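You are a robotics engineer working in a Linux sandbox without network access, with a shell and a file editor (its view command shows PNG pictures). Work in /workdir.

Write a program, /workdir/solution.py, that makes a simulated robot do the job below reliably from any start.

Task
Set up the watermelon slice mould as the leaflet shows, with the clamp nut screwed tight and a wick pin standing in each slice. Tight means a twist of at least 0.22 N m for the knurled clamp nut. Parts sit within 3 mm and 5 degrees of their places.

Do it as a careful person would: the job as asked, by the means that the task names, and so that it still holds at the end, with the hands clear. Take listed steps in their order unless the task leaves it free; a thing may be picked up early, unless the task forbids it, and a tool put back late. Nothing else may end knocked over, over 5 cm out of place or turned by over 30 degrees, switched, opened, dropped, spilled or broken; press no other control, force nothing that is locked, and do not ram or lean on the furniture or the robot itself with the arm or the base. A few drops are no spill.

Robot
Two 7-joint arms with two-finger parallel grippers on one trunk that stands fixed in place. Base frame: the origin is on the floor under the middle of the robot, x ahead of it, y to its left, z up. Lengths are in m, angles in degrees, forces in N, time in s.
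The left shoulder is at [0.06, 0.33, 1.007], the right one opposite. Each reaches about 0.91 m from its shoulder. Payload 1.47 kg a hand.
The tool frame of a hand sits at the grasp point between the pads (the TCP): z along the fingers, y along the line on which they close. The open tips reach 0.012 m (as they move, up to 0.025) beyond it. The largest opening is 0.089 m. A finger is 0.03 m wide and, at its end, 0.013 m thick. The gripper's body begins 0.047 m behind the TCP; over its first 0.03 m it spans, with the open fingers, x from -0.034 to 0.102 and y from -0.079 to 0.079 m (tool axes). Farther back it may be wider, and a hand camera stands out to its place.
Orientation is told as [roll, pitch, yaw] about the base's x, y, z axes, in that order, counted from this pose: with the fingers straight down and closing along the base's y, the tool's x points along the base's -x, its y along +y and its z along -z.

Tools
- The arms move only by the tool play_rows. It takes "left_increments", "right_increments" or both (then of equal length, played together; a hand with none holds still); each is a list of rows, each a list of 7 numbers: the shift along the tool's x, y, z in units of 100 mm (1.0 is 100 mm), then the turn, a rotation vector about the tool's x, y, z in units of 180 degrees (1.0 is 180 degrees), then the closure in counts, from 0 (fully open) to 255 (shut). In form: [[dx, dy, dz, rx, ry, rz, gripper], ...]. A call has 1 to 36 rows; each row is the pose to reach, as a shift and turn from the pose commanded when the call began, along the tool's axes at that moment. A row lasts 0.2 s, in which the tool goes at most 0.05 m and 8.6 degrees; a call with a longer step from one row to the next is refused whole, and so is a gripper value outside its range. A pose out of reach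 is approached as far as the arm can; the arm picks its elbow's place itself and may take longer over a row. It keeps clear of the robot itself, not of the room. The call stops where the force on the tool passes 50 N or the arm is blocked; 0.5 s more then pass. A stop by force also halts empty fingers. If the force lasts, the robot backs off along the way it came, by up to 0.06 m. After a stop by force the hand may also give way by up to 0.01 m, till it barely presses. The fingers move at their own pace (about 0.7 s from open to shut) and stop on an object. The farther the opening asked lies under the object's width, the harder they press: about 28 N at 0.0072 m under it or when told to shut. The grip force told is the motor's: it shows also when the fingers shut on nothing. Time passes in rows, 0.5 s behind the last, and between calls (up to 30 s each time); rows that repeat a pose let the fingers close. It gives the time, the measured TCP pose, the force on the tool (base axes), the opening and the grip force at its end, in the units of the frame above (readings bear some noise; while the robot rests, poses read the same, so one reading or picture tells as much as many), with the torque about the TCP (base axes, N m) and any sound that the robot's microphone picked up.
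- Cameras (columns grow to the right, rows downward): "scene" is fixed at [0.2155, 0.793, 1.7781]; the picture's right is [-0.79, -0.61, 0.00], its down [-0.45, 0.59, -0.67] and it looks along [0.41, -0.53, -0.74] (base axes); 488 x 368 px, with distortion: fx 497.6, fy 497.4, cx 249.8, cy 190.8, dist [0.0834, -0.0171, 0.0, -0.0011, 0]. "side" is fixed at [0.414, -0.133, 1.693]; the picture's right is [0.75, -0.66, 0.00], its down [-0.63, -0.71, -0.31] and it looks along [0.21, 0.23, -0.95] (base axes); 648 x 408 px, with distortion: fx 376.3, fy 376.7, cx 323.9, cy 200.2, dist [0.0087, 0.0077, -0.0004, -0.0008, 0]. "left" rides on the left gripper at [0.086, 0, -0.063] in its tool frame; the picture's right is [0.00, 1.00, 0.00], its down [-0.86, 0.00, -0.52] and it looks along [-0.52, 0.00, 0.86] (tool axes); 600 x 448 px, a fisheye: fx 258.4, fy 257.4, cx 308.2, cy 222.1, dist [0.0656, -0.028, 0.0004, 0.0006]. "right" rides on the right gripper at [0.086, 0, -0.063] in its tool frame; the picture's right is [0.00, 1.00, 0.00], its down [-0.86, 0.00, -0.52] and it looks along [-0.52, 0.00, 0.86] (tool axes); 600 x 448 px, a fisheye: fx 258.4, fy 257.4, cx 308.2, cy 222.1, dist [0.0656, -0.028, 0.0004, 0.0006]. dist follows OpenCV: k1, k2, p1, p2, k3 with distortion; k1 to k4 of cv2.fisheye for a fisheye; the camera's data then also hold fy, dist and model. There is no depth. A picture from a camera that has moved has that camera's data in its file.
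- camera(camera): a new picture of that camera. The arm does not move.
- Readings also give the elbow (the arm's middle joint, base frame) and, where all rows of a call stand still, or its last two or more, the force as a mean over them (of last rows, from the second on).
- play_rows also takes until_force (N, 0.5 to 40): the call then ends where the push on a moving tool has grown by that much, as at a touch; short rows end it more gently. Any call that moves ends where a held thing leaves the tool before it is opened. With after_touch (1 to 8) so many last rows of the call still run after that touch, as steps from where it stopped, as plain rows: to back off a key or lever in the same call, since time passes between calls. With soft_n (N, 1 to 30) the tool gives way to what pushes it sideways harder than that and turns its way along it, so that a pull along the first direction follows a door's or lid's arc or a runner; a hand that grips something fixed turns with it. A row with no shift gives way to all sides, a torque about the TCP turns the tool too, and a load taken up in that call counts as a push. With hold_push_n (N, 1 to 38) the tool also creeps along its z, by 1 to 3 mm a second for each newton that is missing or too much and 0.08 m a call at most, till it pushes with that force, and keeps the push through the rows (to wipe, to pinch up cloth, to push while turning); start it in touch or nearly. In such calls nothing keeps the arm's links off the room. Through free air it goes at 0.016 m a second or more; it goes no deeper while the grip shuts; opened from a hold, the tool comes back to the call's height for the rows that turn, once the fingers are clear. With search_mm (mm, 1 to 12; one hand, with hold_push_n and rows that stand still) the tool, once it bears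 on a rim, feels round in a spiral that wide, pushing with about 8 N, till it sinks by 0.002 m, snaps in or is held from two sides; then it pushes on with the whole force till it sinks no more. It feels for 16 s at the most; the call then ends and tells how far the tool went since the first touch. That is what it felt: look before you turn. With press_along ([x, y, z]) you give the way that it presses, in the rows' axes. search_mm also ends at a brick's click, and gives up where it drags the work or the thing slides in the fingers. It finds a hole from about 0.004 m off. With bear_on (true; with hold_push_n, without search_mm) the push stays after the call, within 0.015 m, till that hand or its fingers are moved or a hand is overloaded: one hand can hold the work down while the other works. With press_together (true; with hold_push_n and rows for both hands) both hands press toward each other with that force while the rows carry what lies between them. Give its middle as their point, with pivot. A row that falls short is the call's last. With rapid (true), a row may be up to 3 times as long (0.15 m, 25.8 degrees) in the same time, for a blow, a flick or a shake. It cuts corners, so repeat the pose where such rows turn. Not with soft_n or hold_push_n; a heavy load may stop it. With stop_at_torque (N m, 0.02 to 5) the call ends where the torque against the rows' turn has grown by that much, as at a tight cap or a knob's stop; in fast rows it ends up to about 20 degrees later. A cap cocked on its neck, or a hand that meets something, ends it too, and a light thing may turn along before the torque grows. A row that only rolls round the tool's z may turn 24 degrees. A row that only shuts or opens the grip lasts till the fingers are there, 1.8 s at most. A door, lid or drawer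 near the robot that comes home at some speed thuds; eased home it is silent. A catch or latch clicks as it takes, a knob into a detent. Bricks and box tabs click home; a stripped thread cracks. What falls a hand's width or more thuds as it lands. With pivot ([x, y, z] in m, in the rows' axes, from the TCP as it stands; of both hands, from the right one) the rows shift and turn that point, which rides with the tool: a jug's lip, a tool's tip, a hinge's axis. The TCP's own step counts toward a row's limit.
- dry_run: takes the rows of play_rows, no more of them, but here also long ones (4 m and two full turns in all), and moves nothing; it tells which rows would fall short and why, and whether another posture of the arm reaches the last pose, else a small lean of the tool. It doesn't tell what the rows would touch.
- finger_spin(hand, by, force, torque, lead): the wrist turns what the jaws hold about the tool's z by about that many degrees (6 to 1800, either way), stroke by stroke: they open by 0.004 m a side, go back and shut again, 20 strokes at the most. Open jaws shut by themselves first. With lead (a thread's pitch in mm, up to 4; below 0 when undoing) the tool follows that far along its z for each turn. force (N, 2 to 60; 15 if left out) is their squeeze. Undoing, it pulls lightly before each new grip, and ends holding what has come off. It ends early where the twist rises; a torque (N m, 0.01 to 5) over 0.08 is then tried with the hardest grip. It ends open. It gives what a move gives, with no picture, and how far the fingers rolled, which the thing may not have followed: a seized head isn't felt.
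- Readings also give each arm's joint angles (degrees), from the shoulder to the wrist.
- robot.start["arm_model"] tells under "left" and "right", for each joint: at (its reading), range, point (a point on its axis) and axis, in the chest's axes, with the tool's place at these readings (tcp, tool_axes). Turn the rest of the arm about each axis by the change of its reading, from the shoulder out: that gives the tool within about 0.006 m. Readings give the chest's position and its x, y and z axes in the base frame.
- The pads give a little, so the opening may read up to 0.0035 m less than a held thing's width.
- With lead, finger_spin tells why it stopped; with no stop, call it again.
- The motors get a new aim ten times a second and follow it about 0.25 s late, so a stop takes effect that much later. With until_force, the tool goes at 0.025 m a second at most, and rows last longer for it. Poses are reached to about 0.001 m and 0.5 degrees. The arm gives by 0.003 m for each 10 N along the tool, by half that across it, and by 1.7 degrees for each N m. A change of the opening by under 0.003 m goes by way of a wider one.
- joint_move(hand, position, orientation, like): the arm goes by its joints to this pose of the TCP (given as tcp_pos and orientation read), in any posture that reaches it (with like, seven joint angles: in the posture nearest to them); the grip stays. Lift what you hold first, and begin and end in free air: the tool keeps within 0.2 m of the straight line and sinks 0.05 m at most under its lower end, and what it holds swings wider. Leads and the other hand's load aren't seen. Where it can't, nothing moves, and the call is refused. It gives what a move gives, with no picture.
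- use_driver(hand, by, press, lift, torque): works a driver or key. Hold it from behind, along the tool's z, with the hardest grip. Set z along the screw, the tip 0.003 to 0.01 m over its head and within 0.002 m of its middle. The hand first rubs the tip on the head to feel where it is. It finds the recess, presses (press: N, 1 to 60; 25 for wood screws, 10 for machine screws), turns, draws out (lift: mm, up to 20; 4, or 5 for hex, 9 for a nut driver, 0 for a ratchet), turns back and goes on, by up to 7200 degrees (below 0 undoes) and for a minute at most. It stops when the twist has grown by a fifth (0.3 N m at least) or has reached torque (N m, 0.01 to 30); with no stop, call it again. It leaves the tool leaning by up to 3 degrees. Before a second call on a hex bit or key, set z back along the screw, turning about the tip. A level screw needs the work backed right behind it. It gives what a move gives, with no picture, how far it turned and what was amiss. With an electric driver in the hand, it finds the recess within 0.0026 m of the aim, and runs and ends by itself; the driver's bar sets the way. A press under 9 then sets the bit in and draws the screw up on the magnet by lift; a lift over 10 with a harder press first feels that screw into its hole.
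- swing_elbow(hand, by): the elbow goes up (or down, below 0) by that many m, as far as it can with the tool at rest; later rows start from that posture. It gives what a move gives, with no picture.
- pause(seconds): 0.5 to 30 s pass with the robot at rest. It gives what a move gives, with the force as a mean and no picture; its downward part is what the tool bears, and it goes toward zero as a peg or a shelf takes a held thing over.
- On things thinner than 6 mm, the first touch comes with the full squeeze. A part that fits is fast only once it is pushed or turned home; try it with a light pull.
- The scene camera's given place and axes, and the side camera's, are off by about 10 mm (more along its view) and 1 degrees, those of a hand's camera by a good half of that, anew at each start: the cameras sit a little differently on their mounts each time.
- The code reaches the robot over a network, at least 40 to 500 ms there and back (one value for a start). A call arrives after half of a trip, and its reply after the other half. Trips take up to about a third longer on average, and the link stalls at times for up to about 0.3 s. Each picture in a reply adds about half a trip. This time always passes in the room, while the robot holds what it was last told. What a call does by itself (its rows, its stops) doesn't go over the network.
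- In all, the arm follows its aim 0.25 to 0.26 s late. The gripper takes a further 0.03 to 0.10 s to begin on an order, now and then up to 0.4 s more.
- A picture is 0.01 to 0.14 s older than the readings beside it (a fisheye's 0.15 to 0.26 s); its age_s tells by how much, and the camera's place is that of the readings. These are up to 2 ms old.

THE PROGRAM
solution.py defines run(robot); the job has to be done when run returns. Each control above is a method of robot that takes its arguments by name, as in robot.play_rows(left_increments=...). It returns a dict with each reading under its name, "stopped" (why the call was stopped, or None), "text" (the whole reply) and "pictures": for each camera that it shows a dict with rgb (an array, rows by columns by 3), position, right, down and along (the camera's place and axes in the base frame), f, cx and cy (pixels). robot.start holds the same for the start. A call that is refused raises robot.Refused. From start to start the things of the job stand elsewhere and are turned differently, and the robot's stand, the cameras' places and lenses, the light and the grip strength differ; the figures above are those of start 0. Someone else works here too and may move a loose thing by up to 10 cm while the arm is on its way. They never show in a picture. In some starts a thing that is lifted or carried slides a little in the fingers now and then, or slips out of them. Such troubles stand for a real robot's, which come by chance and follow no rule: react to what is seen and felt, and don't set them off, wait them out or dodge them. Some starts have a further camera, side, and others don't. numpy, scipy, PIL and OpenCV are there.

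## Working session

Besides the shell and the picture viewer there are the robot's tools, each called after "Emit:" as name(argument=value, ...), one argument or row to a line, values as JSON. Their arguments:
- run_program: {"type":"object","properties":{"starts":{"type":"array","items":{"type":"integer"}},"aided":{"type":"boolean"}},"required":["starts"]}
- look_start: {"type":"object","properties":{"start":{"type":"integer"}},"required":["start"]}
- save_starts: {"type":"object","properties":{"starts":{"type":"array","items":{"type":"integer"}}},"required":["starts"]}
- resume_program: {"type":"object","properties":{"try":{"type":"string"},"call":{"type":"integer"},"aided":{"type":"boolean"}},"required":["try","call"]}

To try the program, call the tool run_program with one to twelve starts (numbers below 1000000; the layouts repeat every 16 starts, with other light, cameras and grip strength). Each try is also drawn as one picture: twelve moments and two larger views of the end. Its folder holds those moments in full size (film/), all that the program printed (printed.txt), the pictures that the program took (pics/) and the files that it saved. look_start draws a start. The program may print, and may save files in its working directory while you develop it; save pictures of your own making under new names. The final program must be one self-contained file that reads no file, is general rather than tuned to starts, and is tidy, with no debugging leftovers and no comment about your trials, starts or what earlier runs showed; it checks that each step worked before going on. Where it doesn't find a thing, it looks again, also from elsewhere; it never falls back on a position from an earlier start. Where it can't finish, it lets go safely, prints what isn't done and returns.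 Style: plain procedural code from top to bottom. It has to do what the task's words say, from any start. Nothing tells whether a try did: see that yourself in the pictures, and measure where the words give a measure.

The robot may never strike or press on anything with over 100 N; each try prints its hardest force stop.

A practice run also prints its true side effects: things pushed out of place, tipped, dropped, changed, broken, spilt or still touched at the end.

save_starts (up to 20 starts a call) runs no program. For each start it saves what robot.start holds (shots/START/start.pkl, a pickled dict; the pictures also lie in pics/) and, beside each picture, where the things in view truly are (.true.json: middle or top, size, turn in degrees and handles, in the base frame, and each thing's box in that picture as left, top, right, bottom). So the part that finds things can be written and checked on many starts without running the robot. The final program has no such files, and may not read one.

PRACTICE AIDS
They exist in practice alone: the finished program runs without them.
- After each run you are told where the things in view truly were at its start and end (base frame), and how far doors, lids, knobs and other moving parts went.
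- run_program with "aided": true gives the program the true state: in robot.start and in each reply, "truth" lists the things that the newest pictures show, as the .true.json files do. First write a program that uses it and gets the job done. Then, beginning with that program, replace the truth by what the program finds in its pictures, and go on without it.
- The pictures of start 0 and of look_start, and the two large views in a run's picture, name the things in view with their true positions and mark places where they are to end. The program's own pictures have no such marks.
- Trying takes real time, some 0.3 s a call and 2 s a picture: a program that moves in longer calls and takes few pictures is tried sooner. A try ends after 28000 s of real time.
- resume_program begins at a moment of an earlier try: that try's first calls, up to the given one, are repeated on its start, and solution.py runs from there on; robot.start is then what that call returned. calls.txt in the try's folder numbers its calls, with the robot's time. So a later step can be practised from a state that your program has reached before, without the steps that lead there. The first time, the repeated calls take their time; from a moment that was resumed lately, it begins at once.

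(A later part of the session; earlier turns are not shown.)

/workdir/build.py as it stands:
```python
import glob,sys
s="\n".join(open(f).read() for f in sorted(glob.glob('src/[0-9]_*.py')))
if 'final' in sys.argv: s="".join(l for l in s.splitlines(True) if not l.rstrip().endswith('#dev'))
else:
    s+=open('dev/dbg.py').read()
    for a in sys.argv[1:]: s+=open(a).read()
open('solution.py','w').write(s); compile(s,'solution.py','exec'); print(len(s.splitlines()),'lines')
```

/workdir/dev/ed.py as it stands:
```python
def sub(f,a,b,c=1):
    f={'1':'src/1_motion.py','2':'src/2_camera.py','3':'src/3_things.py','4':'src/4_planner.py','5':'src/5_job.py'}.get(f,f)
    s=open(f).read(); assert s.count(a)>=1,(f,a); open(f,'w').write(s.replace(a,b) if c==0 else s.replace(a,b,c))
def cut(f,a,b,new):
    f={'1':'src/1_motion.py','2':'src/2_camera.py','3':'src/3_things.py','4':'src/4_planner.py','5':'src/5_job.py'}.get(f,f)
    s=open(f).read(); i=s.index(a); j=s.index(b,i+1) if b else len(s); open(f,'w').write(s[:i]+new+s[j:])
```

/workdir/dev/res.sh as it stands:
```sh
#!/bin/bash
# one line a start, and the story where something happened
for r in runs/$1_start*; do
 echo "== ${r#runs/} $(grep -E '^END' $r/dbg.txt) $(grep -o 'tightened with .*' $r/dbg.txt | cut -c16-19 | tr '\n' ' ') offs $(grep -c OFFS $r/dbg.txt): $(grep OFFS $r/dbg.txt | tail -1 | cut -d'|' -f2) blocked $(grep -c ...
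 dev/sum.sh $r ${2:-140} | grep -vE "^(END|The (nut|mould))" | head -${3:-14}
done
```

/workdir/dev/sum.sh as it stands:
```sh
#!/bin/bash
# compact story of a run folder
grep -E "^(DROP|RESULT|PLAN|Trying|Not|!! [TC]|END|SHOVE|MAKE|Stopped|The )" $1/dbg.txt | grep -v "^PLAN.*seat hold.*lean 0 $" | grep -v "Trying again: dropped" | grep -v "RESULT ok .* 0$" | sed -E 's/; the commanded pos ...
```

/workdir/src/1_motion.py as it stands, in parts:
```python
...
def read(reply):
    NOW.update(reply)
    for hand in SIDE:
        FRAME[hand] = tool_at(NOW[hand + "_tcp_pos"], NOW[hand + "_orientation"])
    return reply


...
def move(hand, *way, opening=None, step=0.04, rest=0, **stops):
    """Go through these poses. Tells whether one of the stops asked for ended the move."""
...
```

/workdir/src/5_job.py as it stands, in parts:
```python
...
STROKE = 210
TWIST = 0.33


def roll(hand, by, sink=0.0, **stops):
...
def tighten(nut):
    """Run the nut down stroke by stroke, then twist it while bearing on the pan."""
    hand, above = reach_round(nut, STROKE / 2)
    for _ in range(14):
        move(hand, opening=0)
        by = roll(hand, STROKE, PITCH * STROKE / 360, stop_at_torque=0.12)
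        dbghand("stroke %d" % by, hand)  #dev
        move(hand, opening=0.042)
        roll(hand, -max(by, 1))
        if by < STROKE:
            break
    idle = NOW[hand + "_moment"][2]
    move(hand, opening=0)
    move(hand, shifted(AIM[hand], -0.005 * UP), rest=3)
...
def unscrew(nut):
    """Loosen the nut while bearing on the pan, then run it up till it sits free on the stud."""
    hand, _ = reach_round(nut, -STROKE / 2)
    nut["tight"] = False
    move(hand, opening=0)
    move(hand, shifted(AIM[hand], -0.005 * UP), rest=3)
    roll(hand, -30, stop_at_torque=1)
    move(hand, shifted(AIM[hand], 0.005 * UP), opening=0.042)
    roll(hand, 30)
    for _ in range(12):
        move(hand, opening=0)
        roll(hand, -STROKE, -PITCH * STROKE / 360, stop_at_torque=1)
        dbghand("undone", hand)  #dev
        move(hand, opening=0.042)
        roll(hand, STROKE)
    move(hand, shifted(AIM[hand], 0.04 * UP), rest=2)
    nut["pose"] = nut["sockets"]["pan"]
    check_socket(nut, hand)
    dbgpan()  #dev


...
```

Emit:
run_program(
  starts=[811,827,802],
  aided=true,
)

```text
start 811: the program ran to its end; ended at 879 s after 324 calls; force stops 0; side effects: none; picture: runs/042_start811/film.png
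truly, at the start (base frame, m): grooved mould core middle [0.677, 0.305, 0.755], turned -18.0 degrees; mould divider middle [0.755, 0.385, 0.763], turned 0.0 degrees; mould divider middle [0.755, 0.349, 0.763], turned 0.0 degrees; mould divider middle [0.755, 0.313, 0.763], turned 0.0 degrees; mould divider middle [0.755, 0.277, 0.763], turned 0.0 degrees; mould divider middle [0.755, 0.241, 0.763], turned 0.0 degrees; mould divider middle [0.755, 0.205, 0.763], turned 0.0 degrees; wick pin middle [0.684, -0.081, 0.769], turned 0.0 degrees; wick pin middle [0.686, -0.136, 0.769], turned 0.0 degrees; wick pin middle [0.685, -0.189, 0.769], turned 0.0 degrees; wick pin middle [0.745, -0.079, 0.769], turned 0.0 degrees; wick pin middle [0.745, -0.134, 0.769], turned 0.0 degrees; wick pin middle [0.744, -0.19, 0.769], turned 0.0 degrees; knurled clamp nut middle [0.859, 0.178, 0.758], turned 153.0 degrees
truly, at the end (base frame, m): grooved mould core middle [0.731, 0.081, 0.77], turned -33.0 degrees; mould divider middle [0.756, 0.385, 0.763], turned 0.0 degrees; mould divider middle [0.756, 0.349, 0.763], turned 0.0 degrees; mould divider middle [0.756, 0.313, 0.763], turned 0.0 degrees; mould divider middle [0.756, 0.277, 0.763], turned 0.0 degrees; mould divider middle [0.756, 0.241, 0.763], turned 0.0 degrees; mould divider middle [0.756, 0.205, 0.763], turned 0.0 degrees; wick pin middle [0.684, -0.081, 0.769], turned 0.0 degrees; wick pin middle [0.687, -0.136, 0.769], turned 0.0 degrees; wick pin middle [0.687, -0.188, 0.769], turned 0.0 degrees; wick pin middle [0.744, -0.079, 0.769], turned 0.0 degrees; wick pin middle [0.746, -0.133, 0.769], turned 0.0 degrees; wick pin middle [0.744, -0.19, 0.769], turned 0.0 degrees; knurled clamp nut middle [0.731,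 0.081, 0.812], turned 152.0 degrees

start 827: the program ran to its end; ended at 906 s after 322 calls; force stops 0; side effects: none; picture: runs/042_start827/film.png
truly, at the start (base frame, m): grooved mould core middle [0.677, 0.305, 0.755], turned -18.0 degrees; mould divider middle [0.755, 0.385, 0.763], turned 0.0 degrees; mould divider middle [0.755, 0.349, 0.763], turned 0.0 degrees; mould divider middle [0.755, 0.313, 0.763], turned 0.0 degrees; mould divider middle [0.755, 0.277, 0.763], turned 0.0 degrees; mould divider middle [0.755, 0.241, 0.763], turned 0.0 degrees; mould divider middle [0.755, 0.205, 0.763], turned 0.0 degrees; wick pin middle [0.684, -0.081, 0.769], turned 0.0 degrees; wick pin middle [0.686, -0.136, 0.769], turned 0.0 degrees; wick pin middle [0.685, -0.189, 0.769], turned 0.0 degrees; wick pin middle [0.745, -0.079, 0.769], turned 0.0 degrees; wick pin middle [0.745, -0.134, 0.769], turned 0.0 degrees; wick pin middle [0.744, -0.19, 0.769], turned 0.0 degrees; knurled clamp nut middle [0.859, 0.178, 0.758], turned 153.0 degrees; slice mould pan middle [0.735, 0.08, 0.768], turned -90.0 degrees
truly, at the end (base frame, m): grooved mould core middle [0.732, 0.08, 0.77], turned -32.0 degrees; mould divider middle [0.755, 0.385, 0.763], turned 0.0 degrees; mould divider middle [0.755, 0.349, 0.763], turned 0.0 degrees; mould divider middle [0.755, 0.313, 0.763], turned 0.0 degrees; mould divider middle [0.755, 0.277, 0.763], turned 0.0 degrees; mould divider middle [0.755, 0.241, 0.763], turned 0.0 degrees; mould divider middle [0.755, 0.205, 0.763], turned 0.0 degrees; wick pin middle [0.684, -0.081, 0.769], turned 0.0 degrees; wick pin middle [0.686, -0.136, 0.769], turned 0.0 degrees; wick pin middle [0.686, -0.189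, 0.769], turned 0.0 degrees; wick pin middle [0.744, -0.079, 0.769], turned 0.0 degrees; wick pin middle [0.745, -0.134, 0.769], turned 0.0 degrees; wick pin middle [0.744, -0.19, 0.769], turned 0.0 degrees; knurled clamp nut middle [0.732, 0.08, 0.812], turned 144.0 degrees

start 802: the program ran to its end; ended at 962 s after 352 calls; force stops 0; side effects: none; picture: runs/042_start802/film.png
truly, at the start (base frame, m): grooved mould core middle [0.673, 0.364, 0.747], turned 0.0 degrees; mould divider middle [0.705, 0.285, 0.763], turned 0.0 degrees; mould divider middle [0.705, 0.249, 0.763], turned 0.0 degrees; mould divider middle [0.705, 0.213, 0.763], turned 0.0 degrees; mould divider middle [0.705, 0.177, 0.763], turned 0.0 degrees; mould divider middle [0.705, 0.141, 0.763], turned 0.0 degrees; mould divider middle [0.705, 0.105, 0.763], turned 0.0 degrees; wick pin middle [0.634, -0.181, 0.769], turned 0.0 degrees; wick pin middle [0.636, -0.236, 0.769], turned 0.0 degrees; wick pin middle [0.635, -0.289, 0.769], turned 0.0 degrees; wick pin middle [0.695, -0.179, 0.769], turned 0.0 degrees; wick pin middle [0.695, -0.234, 0.769], turned 0.0 degrees; wick pin middle [0.694, -0.29, 0.769], turned 0.0 degrees; knurled clamp nut middle [0.853, 0.194, 0.758], turned 31.0 degrees; door middle [0.0, -0.672, 0.999], turned to 0.0 degrees (shut 0.0, open 100.0)
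truly, at the end (base frame, m): grooved mould core middle [0.672, -0.018, 0.77], turned -135.0 degrees; mould divider middle [0.706, 0.287, 0.763], turned 0.0 degrees; mould divider middle [0.706, 0.251, 0.763], turned 0.0 degrees; mould divider middle [0.706, 0.215, 0.763], turned 0.0 degrees; mould divider middle [0.706, 0.179, 0.763], turned 0.0 degrees; mould divider middle [0.706, 0.143, 0.763], turned 0.0 degrees; mould divider middle [0.706, 0.107, 0.763], turned 0.0 degrees; wick pin middle [0.635, -0.179, 0.769], turned 0.0 degrees; wick pin middle [0.637, -0.234, 0.769], turned 0.0 degrees; wick pin middle [0.637, -0.287, 0.769], turned 0.0 degrees; wick pin middle [0.695, -0.177, 0.769], turned 0.0 degrees; wick pin middle [0.696, -0.232, 0.769], turned 0.0 degrees; wick pin middle [0.694, -0.288, 0.769], turned 0.0 degrees; knurled clamp nut middle [0.672, -0.018, 0.812], turned 9.0 degrees
truly, parts that move: door turns from 0 (shut) to 100 (open) degrees: 0 at the start, 0 to 0 on the way, 0 at the end
```

```bash
cd /workdir && for r in runs/042*; do echo $r; grep -E "RESULT|CRASH|Stopped" $r/dbg.txt | cut -c1-200; done
```

```text
runs/042_start802
RESULT 270 1 lean 0.0 [ -3.   1. -10.] [(8, 4), (3, 1), (3, 0), (4, 0), (3, 0)] 128.6
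RESULT 270 -1 lean 0.0 [0. 0. 0.] [(3, 2), (4, 4), (4, 0), (5, 2), (1, 0)] -125.9
RESULT 210 1 lean 0.0 [ -4.   1. -27.] [(9, 4), (5, 0), (3, 1), (7, 1), (2, 3), (3, -1), (3, 2)] 100.4
RESULT 210 -1 lean 0.0 [1. 0. 0.] [(5, 1), (4, 1), (2, 2), (2, 0), (4, 0), (4, 4), (2, 0)] -97.3
RESULT 270light 1 lean 0.0 [-3. -2. -3.] [(7, 2), (8, 3), (6, 2), (4, 0), (5, 0)] 128.9
RESULT 270light -1 lean 0.0 [0. 3. 2.] [(4, 2), (5, 0), (3, -1), (4, 0), (2, 1)] -125.2
RESULT 270bear 1 lean 0.0 [-2. -1. -4.] [(8, 6), (4, 2), (3, 2), (3, 4), (4, 4)] 128.3
RESULT 270bear -1 lean 0.0 [-1.  1.  0.] [(4, 4), (3, 4), (4, 2), (2, 4), (3, 4)] -124.9
RESULT 210light 1 lean 0.0 [-3. -2. -3.] [(7, -1), (7, 2), (7, 2), (8, 2), (6, 0), (6, 1), (6, -1)] 100.7
RESULT 210light -1 lean 0.0 [2. 1. 0.] [(2, -1), (2, 0), (4, 0), (4, 0), (4, -1), (4, 1), (2, 2)] -96.5
runs/042_start811
RESULT 270 1 lean 1.0 [ 1.  0. -6.] [(5, 0), (3, 0), (2, 0), (2, -1), (1, 0)] -130.2
RESULT 270 -1 lean 1.0 [ 1.  2. 11.] [(6, 0), (7, 2), (3, 0), (6, 3), (3, 0)] 131.7
RESULT 210 1 lean 0.5 [-1.  2. -9.] [(3, 0), (5, 2), (2, 1), (7, 1), (5, 2), (6, 2), (6, 1)] -101.0
RESULT 210 -1 lean 0.5 [-2. -3.  4.] [(2, 0), (5, 2), (3, 1), (5, -1), (1, 4), (6, -1), (2, 0)] 102.6
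RESULT 270light 1 lean 0.0 [-2.  0. -2.] [(3, 0), (4, 2), (6, 2), (5, 2), (4, 1)] -129.4
RESULT 270light -1 lean 0.0 [0. 0. 0.] [(4, 1), (4, 0), (4, 0), (3, 0), (1, -1)] 131.2
RESULT 270bear 1 lean 0.0 [0. 0. 0.] [(1, 3), (1, 5), (2, 3), (2, 6), (2, 4)] -129.6
RESULT 270bear -1 lean 0.0 [0. 0. 0.] [(3, 3), (1, 5), (4, 3), (2, 4), (1, 4)] 131.4
RESULT 210light 1 lean 0.0 [-2.  0. -1.] [(0, -2), (3, 1), (2, 0), (3, 1), (4, 0), (3, 1), (3, 0)] -100.3
RESULT 210light -1 lean 0.0 [1. 0. 0.] [(2, -1), (4, -1), (3, 1), (3, 1), (2, 4), (3, 0), (2, 3)] 102.0
runs/042_start827
RESULT 270 1 lean 1.0 [-1.  1. -2.] [(2, 3), (4, 0), (5, 2), (4, 3), (4, 2)] -129.4
RESULT 270 -1 lean 1.0 [-1. -1.  1.] [(1, 1), (1, 0), (0, 2), (2, 1), (7, 4)] 130.9
RESULT 210 1 lean 0.5 [ -1.  -3. -14.] [(4, 0), (3, 1), (5, 4), (7, 0), (4, 0), (6, 2), (5, 0)] -101.3
RESULT 210 -1 lean 0.5 [ 2.  4. 11.] [(5, 0), (4, 1), (6, 1), (3, 0), (3, 2), (7, 1), (2, 2)] 102.2
RESULT 270light 1 lean 0.5 [-1.  0.  0.] [(1, 1), (3, 1), (1, 1), (3, 0), (4, 1)] -130.4
RESULT 270light -1 lean 0.5 [ 0. -1.  2.] [(1, -2), (2, 0), (4, -2), (3, 2), (1, -6)] 131.4
RESULT 270bear 1 lean 0.5 [0. 1. 0.] [(1, 3), (7, 6), (2, 4), (5, 3), (1, 4)] -129.5
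RESULT 270bear -1 lean 0.5 [-1. -1.  0.] [(2, 4), (3, 5), (1, 4), (6, 3), (2, 6)] 130.9
RESULT 210light 1 lean 0.5 [0. 0. 0.] [(2, -1), (1, 1), (1, 1), (2, 1), (2, 0), (1, 0), (2, -1)] -100.5
RESULT 210light -1 lean 0.5 [0. 0. 0.] [(0, 0), (4, 3), (1, 1), (0, 2), (1, 3), (1, -1), (6, -1)] 102.6
```

```bash
cd /workdir && python3 - <<'E'
exec(open('dev/ed.py').read())
sub('5','''TWIST = 0.33
''','''TWIST = 0.33
LIGHT_GRIP = 0.029      # holds the knob so gently that the loose pan is not dragged round
''')
sub('5','''    for _ in range(14):
        move(hand, opening=0)
''','''    for _ in range(14):
        move(hand, opening=LIGHT_GRIP)
''')
sub('5','''    for _ in range(12):
        move(hand, opening=0)
''','''    for _ in range(12):
        move(hand, opening=LIGHT_GRIP)
''')
E
python3 build.py
```

```text
1834 lines
```

Emit:
run_program(
  starts=[900,901,902,903,904,905,906,907,898,899,914,923],
  aided=true,
)

```text
start 900: the program ran to its end; ended at 818 s after 367 calls; force stops 0; side effects: none; picture: runs/043_start900/film.png
truly, at the start (base frame, m): grooved mould core middle [0.722, 0.264, 0.755], turned -125.0 degrees; mould divider middle [0.655, 0.385, 0.763], turned 0.0 degrees; mould divider middle [0.655, 0.349, 0.763], turned 0.0 degrees; mould divider middle [0.655, 0.313, 0.763], turned 0.0 degrees; mould divider middle [0.655, 0.277, 0.763], turned 0.0 degrees; mould divider middle [0.655, 0.241, 0.763], turned 0.0 degrees; mould divider middle [0.655, 0.205, 0.763], turned 0.0 degrees; wick pin middle [0.584, -0.081, 0.769], turned 0.0 degrees; wick pin middle [0.586, -0.136, 0.769], turned 0.0 degrees; wick pin middle [0.585, -0.189, 0.769], turned 0.0 degrees; wick pin middle [0.645, -0.079, 0.769], turned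 0.0 degrees; wick pin middle [0.645, -0.134, 0.769], turned 0.0 degrees; wick pin middle [0.644, -0.19, 0.769], turned 0.0 degrees; knurled clamp nut middle [0.836, 0.206, 0.758], turned -82.0 degrees; slice mould pan middle [0.635, 0.08, 0.768], turned -90.0 degrees; mould board middle [0.685, 0.08, 0.743], turned -90.0 degrees
truly, at the end (base frame, m): grooved mould core middle [0.636, 0.079, 0.77], turned -150.0 degrees; mould divider middle [0.599, 0.101, 0.778], turned -30.0 degrees; mould divider middle [0.599, 0.059, 0.778], turned 30.0 degrees; mould divider middle [0.635, 0.123, 0.778], turned -90.0 degrees; mould divider middle [0.673, 0.101, 0.778], turned 30.0 degrees; mould divider middle [0.673, 0.058, 0.778], turned -30.0 degrees; mould divider middle [0.636, 0.037, 0.778], turned -90.0 degrees; wick pin middle [0.611, 0.122, 0.774], turned 15.0 degrees; wick pin middle [0.588, 0.08, 0.774], turned 14.0 degrees; wick pin middle [0.611, 0.037, 0.774], turned 15.0 degrees; wick pin middle [0.66, 0.122, 0.774], turned 60.0 degrees; wick pin middle [0.682, 0.079, 0.774], turned 14.0 degrees; wick pin middle [0.66, 0.039, 0.774], turned 75.0 degrees; knurled clamp nut middle [0.636, 0.08, 0.805], turned -107.0 degrees

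start 901: the program ran to its end; ended at 876 s after 397 calls; force stops 0; side effects: none; picture: runs/043_start901/film.png
truly, at the start (base frame, m): grooved mould core middle [0.798, 0.27, 0.755], turned 30.0 degrees; mould divider middle [0.655, 0.335, 0.763], turned 0.0 degrees; mould divider middle [0.655, 0.299, 0.763], turned 0.0 degrees; mould divider middle [0.655, 0.263, 0.763], turned 0.0 degrees; mould divider middle [0.655, 0.227, 0.763], turned 0.0 degrees; mould divider middle [0.655, 0.191, 0.763], turned 0.0 degrees; mould divider middle [0.655, 0.155, 0.763], turned 0.0 degrees; wick pin middle [0.584, -0.131, 0.769], turned 0.0 degrees; wick pin middle [0.586, -0.186, 0.769], turned 0.0 degrees; wick pin middle [0.585, -0.239, 0.769], turned 0.0 degrees; wick pin middle [0.645, -0.129, 0.769], turned 0.0 degrees; wick pin middle [0.645, -0.184, 0.769], turned 0.0 degrees; wick pin middle [0.644, -0.24, 0.769], turned 0.0 degrees; knurled clamp nut middle [0.561, 0.151, 0.758], turned 170.0 degrees; slice mould pan middle [0.635, 0.03, 0.768], turned -90.0 degrees; mould board middle [0.685, 0.03, 0.743], turned -90.0 degrees
truly, at the end (base frame, m): grooved mould core middle [0.636, 0.029, 0.77], turned 30.0 degrees; mould divider middle [0.599, 0.05, 0.778], turned -30.0 degrees; mould divider middle [0.599, 0.008, 0.778], turned 30.0 degrees; mould divider middle [0.636, 0.072, 0.778], turned -90.0 degrees; mould divider middle [0.673, 0.05, 0.778], turned 30.0 degrees; mould divider middle [0.672, 0.008, 0.778], turned -30.0 degrees; mould divider middle [0.636, -0.013, 0.778], turned -90.0 degrees; wick pin middle [0.611, 0.072, 0.774], turned 15.0 degrees; wick pin middle [0.586, 0.029, 0.774], turned 15.0 degrees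; wick pin middle [0.61, -0.012, 0.774], turned 14.0 degrees; wick pin middle [0.658, 0.07, 0.774], turned 15.0 degrees; wick pin middle [0.685, 0.03, 0.774], turned 15.0 degrees; wick pin middle [0.66, -0.011, 0.774], turned 75.0 degrees; knurled clamp nut middle [0.636, 0.03, 0.805], turned 164.0 degrees

start 902: the program ran to its end; ended at 771 s after 349 calls; force stops 0; side effects: none; picture: runs/043_start902/film.png
truly, at the start (base frame, m): grooved mould core middle [0.799, 0.214, 0.755], turned 121.0 degrees; mould divider middle [0.655, 0.335, 0.763], turned 0.0 degrees; mould divider middle [0.655, 0.299, 0.763], turned 0.0 degrees; mould divider middle [0.655, 0.263, 0.763], turned 0.0 degrees; mould divider middle [0.655, 0.227, 0.763], turned 0.0 degrees; mould divider middle [0.655, 0.191, 0.763], turned 0.0 degrees; mould divider middle [0.655, 0.155, 0.763], turned 0.0 degrees; wick pin middle [0.584, -0.131, 0.769], turned 0.0 degrees; wick pin middle [0.586, -0.186, 0.769], turned 0.0 degrees; wick pin middle [0.585, -0.239, 0.769], turned 0.0 degrees; wick pin middle [0.645, -0.129, 0.769], turned 0.0 degrees; wick pin middle [0.645, -0.184, 0.769], turned 0.0 degrees; wick pin middle [0.644, -0.24, 0.769], turned 0.0 degrees; knurled clamp nut middle [0.733, 0.254, 0.758], turned -106.0 degrees; slice mould pan middle [0.635, 0.03, 0.768], turned -90.0 degrees; mould board middle [0.685, 0.03, 0.743], turned -90.0 degrees
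truly, at the end (base frame, m): grooved mould core middle [0.636, 0.029, 0.77], turned 90.0 degrees; mould divider middle [0.598, 0.05, 0.778], turned -30.0 degrees; mould divider middle [0.598, 0.008, 0.778], turned 29.0 degrees; mould divider middle [0.636, 0.073, 0.778], turned -90.0 degrees; mould divider middle [0.672, 0.051, 0.778], turned 30.0 degrees; mould divider middle [0.673, 0.009, 0.778], turned -30.0 degrees; mould divider middle [0.635, -0.013, 0.778], turned -90.0 degrees; wick pin middle [0.61, 0.072, 0.774], turned 15.0 degrees; wick pin middle [0.586, 0.03, 0.774], turned 14.0 degrees; wick pin middle [0.611, -0.013, 0.774], turned 13.0 degrees; wick pin middle [0.658, 0.071, 0.774], turned 14.0 degrees; wick pin middle [0.682, 0.029, 0.774], turned 14.0 degrees; wick pin middle [0.66, -0.013, 0.774], turned 74.0 degrees; knurled clamp nut middle [0.636, 0.03, 0.805], turned -131.0 degrees

start 903: the program ran to its end; ended at 1489 s after 591 calls; force stops 0; side effects: none; picture: runs/043_start903/film.png
truly, at the start (base frame, m): grooved mould core middle [0.582, 0.354, 0.755], turned -149.0 degrees; mould divider middle [0.655, 0.385, 0.763], turned 0.0 degrees; mould divider middle [0.655, 0.349, 0.763], turned 0.0 degrees; mould divider middle [0.655, 0.313, 0.763], turned 0.0 degrees; mould divider middle [0.655, 0.277, 0.763], turned 0.0 degrees; mould divider middle [0.655, 0.241, 0.763], turned 0.0 degrees; mould divider middle [0.655, 0.205, 0.763], turned 0.0 degrees; wick pin middle [0.584, -0.081, 0.769], turned 0.0 degrees; wick pin middle [0.586, -0.136, 0.769], turned 0.0 degrees; wick pin middle [0.585, -0.189, 0.769], turned 0.0 degrees; wick pin middle [0.645, -0.079, 0.769], turned 0.0 degrees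; wick pin middle [0.645, -0.134, 0.769], turned 0.0 degrees; wick pin middle [0.644, -0.19, 0.769], turned 0.0 degrees; knurled clamp nut middle [0.731, -0.192, 0.758], turned -143.0 degrees; slice mould pan middle [0.635, 0.08, 0.768], turned -90.0 degrees; mould board middle [0.685, 0.08, 0.743], turned -90.0 degrees
truly, at the end (base frame, m): grooved mould core middle [0.634, 0.079, 0.77], turned 150.0 degrees; mould divider middle [0.597, 0.101, 0.778], turned -30.0 degrees; mould divider middle [0.597, 0.058, 0.778], turned 30.0 degrees; mould divider middle [0.634, 0.122, 0.778], turned -90.0 degrees; mould divider middle [0.671, 0.101, 0.778], turned 30.0 degrees; mould divider middle [0.67, 0.058, 0.778], turned -30.0 degrees; mould divider middle [0.634, 0.037, 0.778], turned 90.0 degrees; wick pin middle [0.609, 0.121, 0.774], turned 15.0 degrees; wick pin middle [0.584, 0.08, 0.774], turned 14.0 degrees; wick pin middle [0.609, 0.038, 0.774], turned 75.0 degrees; wick pin middle [0.658, 0.122, 0.774], turned 60.0 degrees; wick pin middle [0.68, 0.08, 0.774], turned 14.0 degrees; wick pin middle [0.659, 0.04, 0.774], turned 74.0 degrees; knurled clamp nut middle [0.634, 0.08, 0.805], turned -111.0 degrees

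start 904: the program ran to its end; ended at 742 s after 340 calls; force stops 0; side effects: none; picture: runs/043_start904/film.png
truly, at the start (base frame, m): grooved mould core middle [0.721, 0.256, 0.755], turned -24.0 degrees; mould divider middle [0.655, 0.385, 0.763], turned 0.0 degrees; mould divider middle [0.655, 0.349, 0.763], turned 0.0 degrees; mould divider middle [0.655, 0.313, 0.763], turned 0.0 degrees; mould divider middle [0.655, 0.277, 0.763], turned 0.0 degrees; mould divider middle [0.655, 0.241, 0.763], turned 0.0 degrees; mould divider middle [0.655, 0.205, 0.763], turned 0.0 degrees; wick pin middle [0.584, -0.081, 0.769], turned 0.0 degrees; wick pin middle [0.586, -0.136, 0.769], turned 0.0 degrees; wick pin middle [0.585, -0.189, 0.769], turned 0.0 degrees; wick pin middle [0.645, -0.079, 0.769], turned 0.0 degrees; wick pin middle [0.645, -0.134, 0.769], turned 0.0 degrees; wick pin middle [0.644, -0.19, 0.769], turned 0.0 degrees; knurled clamp nut middle [0.777, -0.167, 0.758], turned -147.0 degrees; slice mould pan middle [0.635, 0.08, 0.768], turned -90.0 degrees
truly, at the end (base frame, m): grooved mould core middle [0.634, 0.079, 0.77], turned -32.0 degrees; mould divider middle [0.597, 0.101, 0.778], turned -30.0 degrees; mould divider middle [0.596, 0.059, 0.778], turned 30.0 degrees; mould divider middle [0.634, 0.123, 0.778], turned -90.0 degrees; mould divider middle [0.671, 0.1, 0.778], turned 30.0 degrees; mould divider middle [0.67, 0.057, 0.778], turned -30.0 degrees; mould divider middle [0.632, 0.037, 0.778], turned -90.0 degrees; wick pin middle [0.608, 0.121, 0.774], turned 12.0 degrees; wick pin middle [0.584, 0.08, 0.774], turned 15.0 degrees; wick pin middle [0.608, 0.038, 0.774], turned 14.0 degrees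; wick pin middle [0.657, 0.122, 0.774], turned 59.0 degrees; wick pin middle [0.682, 0.08, 0.774], turned 14.0 degrees; wick pin middle [0.658, 0.037, 0.774], turned 75.0 degrees; knurled clamp nut middle [0.633, 0.08, 0.805], turned -112.0 degrees

start 905: the program ran to its end; ended at 712 s after 327 calls; force stops 0; side effects: none; picture: runs/043_start905/film.png
truly, at the start (base frame, m): grooved mould core middle [0.556, 0.34, 0.755], turned 129.0 degrees; mould divider middle [0.655, 0.385, 0.763], turned 0.0 degrees; mould divider middle [0.655, 0.349, 0.763], turned 0.0 degrees; mould divider middle [0.655, 0.313, 0.763], turned 0.0 degrees; mould divider middle [0.655, 0.277, 0.763], turned 0.0 degrees; mould divider middle [0.655, 0.241, 0.763], turned 0.0 degrees; mould divider middle [0.655, 0.205, 0.763], turned 0.0 degrees; wick pin middle [0.584, -0.081, 0.769], turned 0.0 degrees; wick pin middle [0.586, -0.136, 0.769], turned 0.0 degrees; wick pin middle [0.585, -0.189, 0.769], turned 0.0 degrees; wick pin middle [0.645, -0.079, 0.769], turned 0.0 degrees; wick pin middle [0.645, -0.134, 0.769], turned 0.0 degrees; wick pin middle [0.644, -0.19, 0.769], turned 0.0 degrees; knurled clamp nut middle [0.7, -0.223, 0.758], turned 179.0 degrees; slice mould pan middle [0.635, 0.08, 0.768], turned -90.0 degrees; mould board middle [0.685, 0.08, 0.743], turned -90.0 degrees
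truly, at the end (base frame, m): grooved mould core middle [0.636, 0.08, 0.77], turned 88.0 degrees; mould divider middle [0.6, 0.101, 0.778], turned -30.0 degrees; mould divider middle [0.598, 0.059, 0.778], turned 30.0 degrees; mould divider middle [0.636, 0.122, 0.778], turned -89.0 degrees; mould divider middle [0.673, 0.101, 0.778], turned 31.0 degrees; mould divider middle [0.673, 0.058, 0.778], turned -30.0 degrees; mould divider middle [0.635, 0.037, 0.778], turned -90.0 degrees; wick pin middle [0.611, 0.122, 0.774], turned 14.0 degrees; wick pin middle [0.587, 0.08, 0.774], turned 15.0 degrees; wick pin middle [0.61, 0.039, 0.774], turned 15.0 degrees; wick pin middle [0.659, 0.123, 0.774], turned 59.0 degrees; wick pin middle [0.683, 0.079, 0.774], turned 15.0 degrees; wick pin middle [0.658, 0.038, 0.774], turned 75.0 degrees; knurled clamp nut middle [0.636, 0.08, 0.805], turned -145.0 degrees

start 906: the program ran to its end; ended at 756 s after 358 calls; force stops 0; side effects: none; picture: runs/043_start906/film.png
truly, at the start (base frame, m): grooved mould core middle [0.753, -0.024, 0.755], turned 86.0 degrees; mould divider middle [0.655, 0.235, 0.763], turned 0.0 degrees; mould divider middle [0.655, 0.199, 0.763], turned 0.0 degrees; mould divider middle [0.655, 0.163, 0.763], turned 0.0 degrees; mould divider middle [0.655, 0.127, 0.763], turned 0.0 degrees; mould divider middle [0.655, 0.091, 0.763], turned 0.0 degrees; mould divider middle [0.655, 0.055, 0.763], turned 0.0 degrees; wick pin middle [0.584, -0.231, 0.769], turned 0.0 degrees; wick pin middle [0.586, -0.286, 0.769], turned 0.0 degrees; wick pin middle [0.585, -0.339, 0.769], turned 0.0 degrees; wick pin middle [0.645, -0.229, 0.769], turned 0.0 degrees; wick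 pin middle [0.645, -0.284, 0.769], turned 0.0 degrees; wick pin middle [0.644, -0.34, 0.769], turned 0.0 degrees; knurled clamp nut middle [0.54, -0.319, 0.758], turned 151.0 degrees; slice mould pan middle [0.635, -0.07, 0.768], turned -90.0 degrees
truly, at the end (base frame, m): grooved mould core middle [0.636, -0.07, 0.77], turned 92.0 degrees; mould divider middle [0.599, -0.049, 0.778], turned -31.0 degrees; mould divider middle [0.599, -0.092, 0.778], turned 29.0 degrees; mould divider middle [0.635, -0.027, 0.778], turned -91.0 degrees; mould divider middle [0.672, -0.048, 0.778], turned 30.0 degrees; mould divider middle [0.672, -0.091, 0.778], turned -30.0 degrees; mould divider middle [0.636, -0.112, 0.778], turned 90.0 degrees; wick pin middle [0.61, -0.027, 0.774], turned -45.0 degrees; wick pin middle [0.586, -0.069, 0.774], turned 31.0 degrees; wick pin middle [0.611, -0.111, 0.774], turned 30.0 degrees; wick pin middle [0.658, -0.028, 0.774], turned 15.0 degrees; wick pin middle [0.683, -0.07, 0.774], turned 30.0 degrees; wick pin middle [0.66, -0.111, 0.774], turned -30.0 degrees; knurled clamp nut middle [0.635, -0.069, 0.805], turned -164.0 degrees

start 907: the program ran to its end; ended at 790 s after 356 calls; force stops 0; side effects: none; picture: runs/043_start907/film.png
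truly, at the start (base frame, m): grooved mould core middle [0.677, 0.305, 0.755], turned -18.0 degrees; mould divider middle [0.755, 0.385, 0.763], turned 0.0 degrees; mould divider middle [0.755, 0.349, 0.763], turned 0.0 degrees; mould divider middle [0.755, 0.313, 0.763], turned 0.0 degrees; mould divider middle [0.755, 0.277, 0.763], turned 0.0 degrees; mould divider middle [0.755, 0.241, 0.763], turned 0.0 degrees; mould divider middle [0.755, 0.205, 0.763], turned 0.0 degrees; wick pin middle [0.684, -0.081, 0.769], turned 0.0 degrees; wick pin middle [0.686, -0.136, 0.769], turned 0.0 degrees; wick pin middle [0.685, -0.189, 0.769], turned 0.0 degrees; wick pin middle [0.745, -0.079, 0.769], turned 0.0 degrees; wick pin middle [0.745, -0.134, 0.769], turned 0.0 degrees; wick pin middle [0.744, -0.19, 0.769], turned 0.0 degrees; knurled clamp nut middle [0.859, 0.178, 0.758], turned 153.0 degrees
truly, at the end (base frame, m): grooved mould core middle [0.736, 0.079, 0.77], turned -29.0 degrees; mould divider middle [0.699, 0.1, 0.778], turned -30.0 degrees; mould divider middle [0.699, 0.059, 0.778], turned 29.0 degrees; mould divider middle [0.736, 0.122, 0.778], turned -90.0 degrees; mould divider middle [0.773, 0.101, 0.778], turned 30.0 degrees; mould divider middle [0.773, 0.058, 0.778], turned -30.0 degrees; mould divider middle [0.736, 0.037, 0.778], turned -90.0 degrees; wick pin middle [0.713, 0.121, 0.774], turned 0.0 degrees; wick pin middle [0.686, 0.08, 0.774], turned 15.0 degrees; wick pin middle [0.71, 0.039, 0.774], turned 15.0 degrees; wick pin middle [0.759, 0.12, 0.774], turned 60.0 degrees; wick pin middle [0.784, 0.079, 0.774], turned 14.0 degrees; wick pin middle [0.759, 0.037, 0.774], turned 15.0 degrees; knurled clamp nut middle [0.736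, 0.08, 0.805], turned 161.0 degrees

start 898: the program ran to its end; ended at 783 s after 369 calls; force stops 0; side effects: none; picture: runs/043_start898/film.png
truly, at the start (base frame, m): grooved mould core middle [0.673, 0.364, 0.747], turned 0.0 degrees; mould divider middle [0.705, 0.285, 0.763], turned 0.0 degrees; mould divider middle [0.705, 0.249, 0.763], turned 0.0 degrees; mould divider middle [0.705, 0.213, 0.763], turned 0.0 degrees; mould divider middle [0.705, 0.177, 0.763], turned 0.0 degrees; mould divider middle [0.705, 0.141, 0.763], turned 0.0 degrees; mould divider middle [0.705, 0.105, 0.763], turned 0.0 degrees; wick pin middle [0.634, -0.181, 0.769], turned 0.0 degrees; wick pin middle [0.636, -0.236, 0.769], turned 0.0 degrees; wick pin middle [0.635, -0.289, 0.769], turned 0.0 degrees; wick pin middle [0.695, -0.179, 0.769], turned 0.0 degrees; wick pin middle [0.695, -0.234, 0.769], turned 0.0 degrees; wick pin middle [0.694, -0.29, 0.769], turned 0.0 degrees; knurled clamp nut middle [0.853, 0.194, 0.758], turned 31.0 degrees; slice mould pan middle [0.685, -0.02, 0.768], turned -90.0 degrees; mould board middle [0.735, -0.02, 0.743], turned -90.0 degrees
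truly, at the end (base frame, m): grooved mould core middle [0.686, -0.02, 0.77], turned -90.0 degrees; mould divider middle [0.649, 0.001, 0.778], turned -30.0 degrees; mould divider middle [0.648, -0.042, 0.778], turned 31.0 degrees; mould divider middle [0.685, 0.022, 0.778], turned -89.0 degrees; mould divider middle [0.723, 0.001, 0.778], turned 30.0 degrees; mould divider middle [0.723, -0.041, 0.778], turned -30.0 degrees; mould divider middle [0.686, -0.063, 0.778], turned -90.0 degrees; wick pin middle [0.661, 0.02, 0.774], turned -45.0 degrees; wick pin middle [0.636, -0.021, 0.774], turned 14.0 degrees; wick pin middle [0.66, -0.062, 0.774], turned 30.0 degrees; wick pin middle [0.708, 0.021, 0.774], turned 15.0 degrees; wick pin middle [0.732, -0.021, 0.774], turned 15.0 degrees; wick pin middle [0.708, -0.062, 0.774], turned -34.0 degrees; knurled clamp nut middle [0.685, -0.02, 0.805], turned 22.0 degrees

start 899: the program ran to its end; ended at 793 s after 380 calls; force stops 0; side effects: none; picture: runs/043_start899/film.png
truly, at the start (base frame, m): grooved mould core middle [0.551, 0.327, 0.755], turned 95.0 degrees; mould divider middle [0.655, 0.385, 0.763], turned 0.0 degrees; mould divider middle [0.655, 0.349, 0.763], turned 0.0 degrees; mould divider middle [0.655, 0.313, 0.763], turned 0.0 degrees; mould divider middle [0.655, 0.277, 0.763], turned 0.0 degrees; mould divider middle [0.655, 0.241, 0.763], turned 0.0 degrees; mould divider middle [0.655, 0.205, 0.763], turned 0.0 degrees; wick pin middle [0.584, -0.081, 0.769], turned 0.0 degrees; wick pin middle [0.586, -0.136, 0.769], turned 0.0 degrees; wick pin middle [0.585, -0.189, 0.769], turned 0.0 degrees; wick pin middle [0.645, -0.079, 0.769], turned 0.0 degrees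; wick pin middle [0.645, -0.134, 0.769], turned 0.0 degrees; wick pin middle [0.644, -0.19, 0.769], turned 0.0 degrees; knurled clamp nut middle [0.808, 0.281, 0.758], turned -6.0 degrees; slice mould pan middle [0.635, 0.08, 0.768], turned -90.0 degrees; mould board middle [0.685, 0.08, 0.743], turned -90.0 degrees
truly, at the end (base frame, m): grooved mould core middle [0.636, 0.08, 0.77], turned 150.0 degrees; mould divider middle [0.599, 0.101, 0.778], turned -30.0 degrees; mould divider middle [0.599, 0.059, 0.778], turned 30.0 degrees; mould divider middle [0.636, 0.123, 0.778], turned -89.0 degrees; mould divider middle [0.672, 0.101, 0.778], turned 30.0 degrees; mould divider middle [0.672, 0.059, 0.778], turned -29.0 degrees; mould divider middle [0.636, 0.038, 0.778], turned -90.0 degrees; wick pin middle [0.612, 0.121, 0.774], turned 15.0 degrees; wick pin middle [0.586, 0.08, 0.774], turned 15.0 degrees; wick pin middle [0.612, 0.04, 0.774], turned 15.0 degrees; wick pin middle [0.658, 0.122, 0.774], turned 60.0 degrees; wick pin middle [0.682, 0.08, 0.774], turned 15.0 degrees; wick pin middle [0.66, 0.038, 0.774], turned 75.0 degrees; knurled clamp nut middle [0.635, 0.08, 0.805], turned -22.0 degrees; slice mould pan middle [0.635, 0.08, 0.768], turned -90.0 degrees

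start 914: the program ran to its end; ended at 856 s after 401 calls; force stops 0; side effects: none; picture: runs/043_start914/film.png
truly, at the start (base frame, m): grooved mould core middle [0.673, 0.364, 0.747], turned 0.0 degrees; mould divider middle [0.705, 0.285, 0.763], turned 0.0 degrees; mould divider middle [0.705, 0.249, 0.763], turned 0.0 degrees; mould divider middle [0.705, 0.213, 0.763], turned 0.0 degrees; mould divider middle [0.705, 0.177, 0.763], turned 0.0 degrees; mould divider middle [0.705, 0.141, 0.763], turned 0.0 degrees; mould divider middle [0.705, 0.105, 0.763], turned 0.0 degrees; wick pin middle [0.634, -0.181, 0.769], turned 0.0 degrees; wick pin middle [0.636, -0.236, 0.769], turned 0.0 degrees; wick pin middle [0.635, -0.289, 0.769], turned 0.0 degrees; wick pin middle [0.695, -0.179, 0.769], turned 0.0 degrees; wick pin middle [0.695, -0.234, 0.769], turned 0.0 degrees; wick pin middle [0.694, -0.29, 0.769], turned 0.0 degrees; knurled clamp nut middle [0.853, 0.194, 0.758], turned 31.0 degrees; door middle [0.0, -0.672, 0.999], turned to 0.0 degrees (shut 0.0, open 100.0)
truly, at the end (base frame, m): grooved mould core middle [0.685, -0.02, 0.77], turned -90.0 degrees; mould divider middle [0.648, 0.002, 0.778], turned -31.0 degrees; mould divider middle [0.647, -0.04, 0.778], turned 28.0 degrees; mould divider middle [0.686, 0.023, 0.778], turned -91.0 degrees; mould divider middle [0.722, 0.001, 0.778], turned 29.0 degrees; mould divider middle [0.721, -0.042, 0.778], turned -31.0 degrees; mould divider middle [0.684, -0.062, 0.778], turned -91.0 degrees; wick pin middle [0.663, 0.022, 0.774], turned -46.0 degrees; wick pin middle [0.638, -0.018, 0.774], turned 14.0 degrees; wick pin middle [0.661, -0.061, 0.774],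 turned 30.0 degrees; wick pin middle [0.71, 0.022, 0.774], turned 15.0 degrees; wick pin middle [0.733, -0.02, 0.774], turned 13.0 degrees; wick pin middle [0.708, -0.063, 0.774], turned -29.0 degrees; knurled clamp nut middle [0.684, -0.02, 0.805], turned 16.0 degrees
truly, parts that move: door turns from 0 (shut) to 100 (open) degrees: 0 at the start, 0 to 0 on the way, 0 at the end

start 923: the program ran to its end; ended at 778 s after 371 calls; force stops 0; side effects: none; picture: runs/043_start923/film.png
truly, at the start (base frame, m): grooved mould core middle [0.677, 0.305, 0.755], turned -18.0 degrees; mould divider middle [0.755, 0.385, 0.763], turned 0.0 degrees; mould divider middle [0.755, 0.349, 0.763], turned 0.0 degrees; mould divider middle [0.755, 0.313, 0.763], turned 0.0 degrees; mould divider middle [0.755, 0.277, 0.763], turned 0.0 degrees; mould divider middle [0.755, 0.241, 0.763], turned 0.0 degrees; mould divider middle [0.755, 0.205, 0.763], turned 0.0 degrees; wick pin middle [0.684, -0.081, 0.769], turned 0.0 degrees; wick pin middle [0.686, -0.136, 0.769], turned 0.0 degrees; wick pin middle [0.685, -0.189, 0.769], turned 0.0 degrees; wick pin middle [0.745, -0.079, 0.769], turned 0.0 degrees; wick pin middle [0.745, -0.134, 0.769], turned 0.0 degrees; wick pin middle [0.744, -0.19, 0.769], turned 0.0 degrees; knurled clamp nut middle [0.859, 0.178, 0.758], turned 153.0 degrees; slice mould pan middle [0.735, 0.08, 0.768], turned -90.0 degrees
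truly, at the end (base frame, m): grooved mould core middle [0.735, 0.08, 0.77], turned -32.0 degrees; mould divider middle [0.698, 0.102, 0.778], turned -30.0 degrees; mould divider middle [0.698, 0.058, 0.778], turned 30.0 degrees; mould divider middle [0.736, 0.122, 0.778], turned -89.0 degrees; mould divider middle [0.772, 0.101, 0.778], turned 30.0 degrees; mould divider middle [0.772, 0.058, 0.778], turned -29.0 degrees; mould divider middle [0.735, 0.037, 0.778], turned -90.0 degrees; wick pin middle [0.71, 0.122, 0.774], turned 21.0 degrees; wick pin middle [0.688, 0.081, 0.774], turned 16.0 degrees; wick pin middle [0.71, 0.038, 0.774], turned 14.0 degrees; wick pin middle [0.759, 0.121, 0.774], turned 60.0 degrees; wick pin middle [0.784, 0.079, 0.774], turned 17.0 degrees; wick pin middle [0.759, 0.037, 0.774], turned 15.0 degrees; knurled clamp nut middle [0.735, 0.08, 0.805], turned 139.0 degrees
```

```bash
cd /workdir && dev/res.sh 043 160 24
```

```text
== 043_start898 END t783 0.36  offs 7:  2 3 4 2 3 3 blocked 4 core tilt 0
PLAN core 0 c30 t65 left mat hold [0. 0. 25.] [6. 54. 95.] [0. -30. 60.] [-10. 19.] [0.673 0.348 0.744] lean 84 [0.62 , 0.2 , 0.739]), 0)
== 043_start899 END t793 0.35  offs 8:  2 1 3 2 2 3 blocked 4 core tilt 0
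Trying again: stopped in row 12 (left hand): the held thing left the tool
!! TROUBLE c44 t114 [([-31, 90, 16], 87.0, 0)]
== 043_start900 END t818 0.38  offs 10:  2 3 3 2 3 2 blocked 8 core tilt 0
== 043_start901 END t876 0.34  offs 8:  3 3 2 3 3 3 blocked 1 core tilt 0
Trying again: stopped in row 10 (left hand): the held thing left the tool
!! TROUBLE c44 t118 [([120, 178, 16], 43.0, 0)]
Trying again: stopped in row 7 (left hand): the held thing left the tool
!! TROUBLE c146 t311 []
== 043_start902 END t771 0.44  offs 7:  3 2 3 3 2 3 blocked 6 core tilt 0
== 043_start903 END t1489 0.34  offs 6:  2 1 3 3 3 1 blocked 1 core tilt 0
Trying again: stopped in row 7 (left hand): the held thing left the tool
!! TROUBLE c59 t144 [([21, 143, 26], 0.0, 54)]
PLAN divider 1 c157 t447 left mat hold [0. 0. 24.] [-1. -12. 96.] [0. 35. 135.] [-15. 23.] [0.685 0.216 0.761] lean 91 [0.776, 0.011, 0.74 ]), 90)
Trying again: the divider is not where it was
!! TROUBLE c163 t471 [([21, 143, 26], 0.0, 54)]
PLAN divider 1 c227 t654 left mat hold [0. 0. 16.] [1. 41. -90.] [0. 0. 45.] [-15. 21.] [0.656 0.204 0.751] lean 49 [0.582, 0.311, 0.74 ]), 90)
PLAN divider 1 c254 t729 left over hold [0. 0. 16.] [-0. -0. -135.] - [15. 21.] [0.583 0.311 0.74 ] lean 90 
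Trying again: stopped in row 12 (right hand): the held thing left the tool
!! TROUBLE c511 t1283 [([-34, -115, 6], -55.0, 90)]
PLAN pin 13 c530 t1324 left over hold [0. 0. 23.] [-0. 5. 34.] - [0. 24.] [0.574 -0.052 0.745] lean 90 
== 043_start904 END t742 0.34  offs 7:  2 3 3 2 2 2 blocked 2 core tilt 0
== 043_start905 END t712 0.39  offs 7:  3 3 3 2 3 4 blocked 1 core tilt 0
== 043_start906 END t756 0.42  offs 9:  2 3 2 2 1 2 blocked 1 core tilt 0
== 043_start907 END t790 0.41  offs 11:  2 2 2 3 3 3 blocked 0 core tilt 0
== 043_start914 END t856 0.36  offs 13:  1 4 2 3 2 2 blocked 1 core tilt 0
PLAN core 0 c31 t65 left mat hold [0. 0. 25.] [12. 57. 99.] [0. -30. 60.] [-10. 19.] [0.674 0.349 0.746] lean 87 [0.621, 0.2 , 0.739]), 0)
== 043_start923 END t778 0.35  offs 13:  1 3 1 2 3 2 blocked 1 core tilt 0
```

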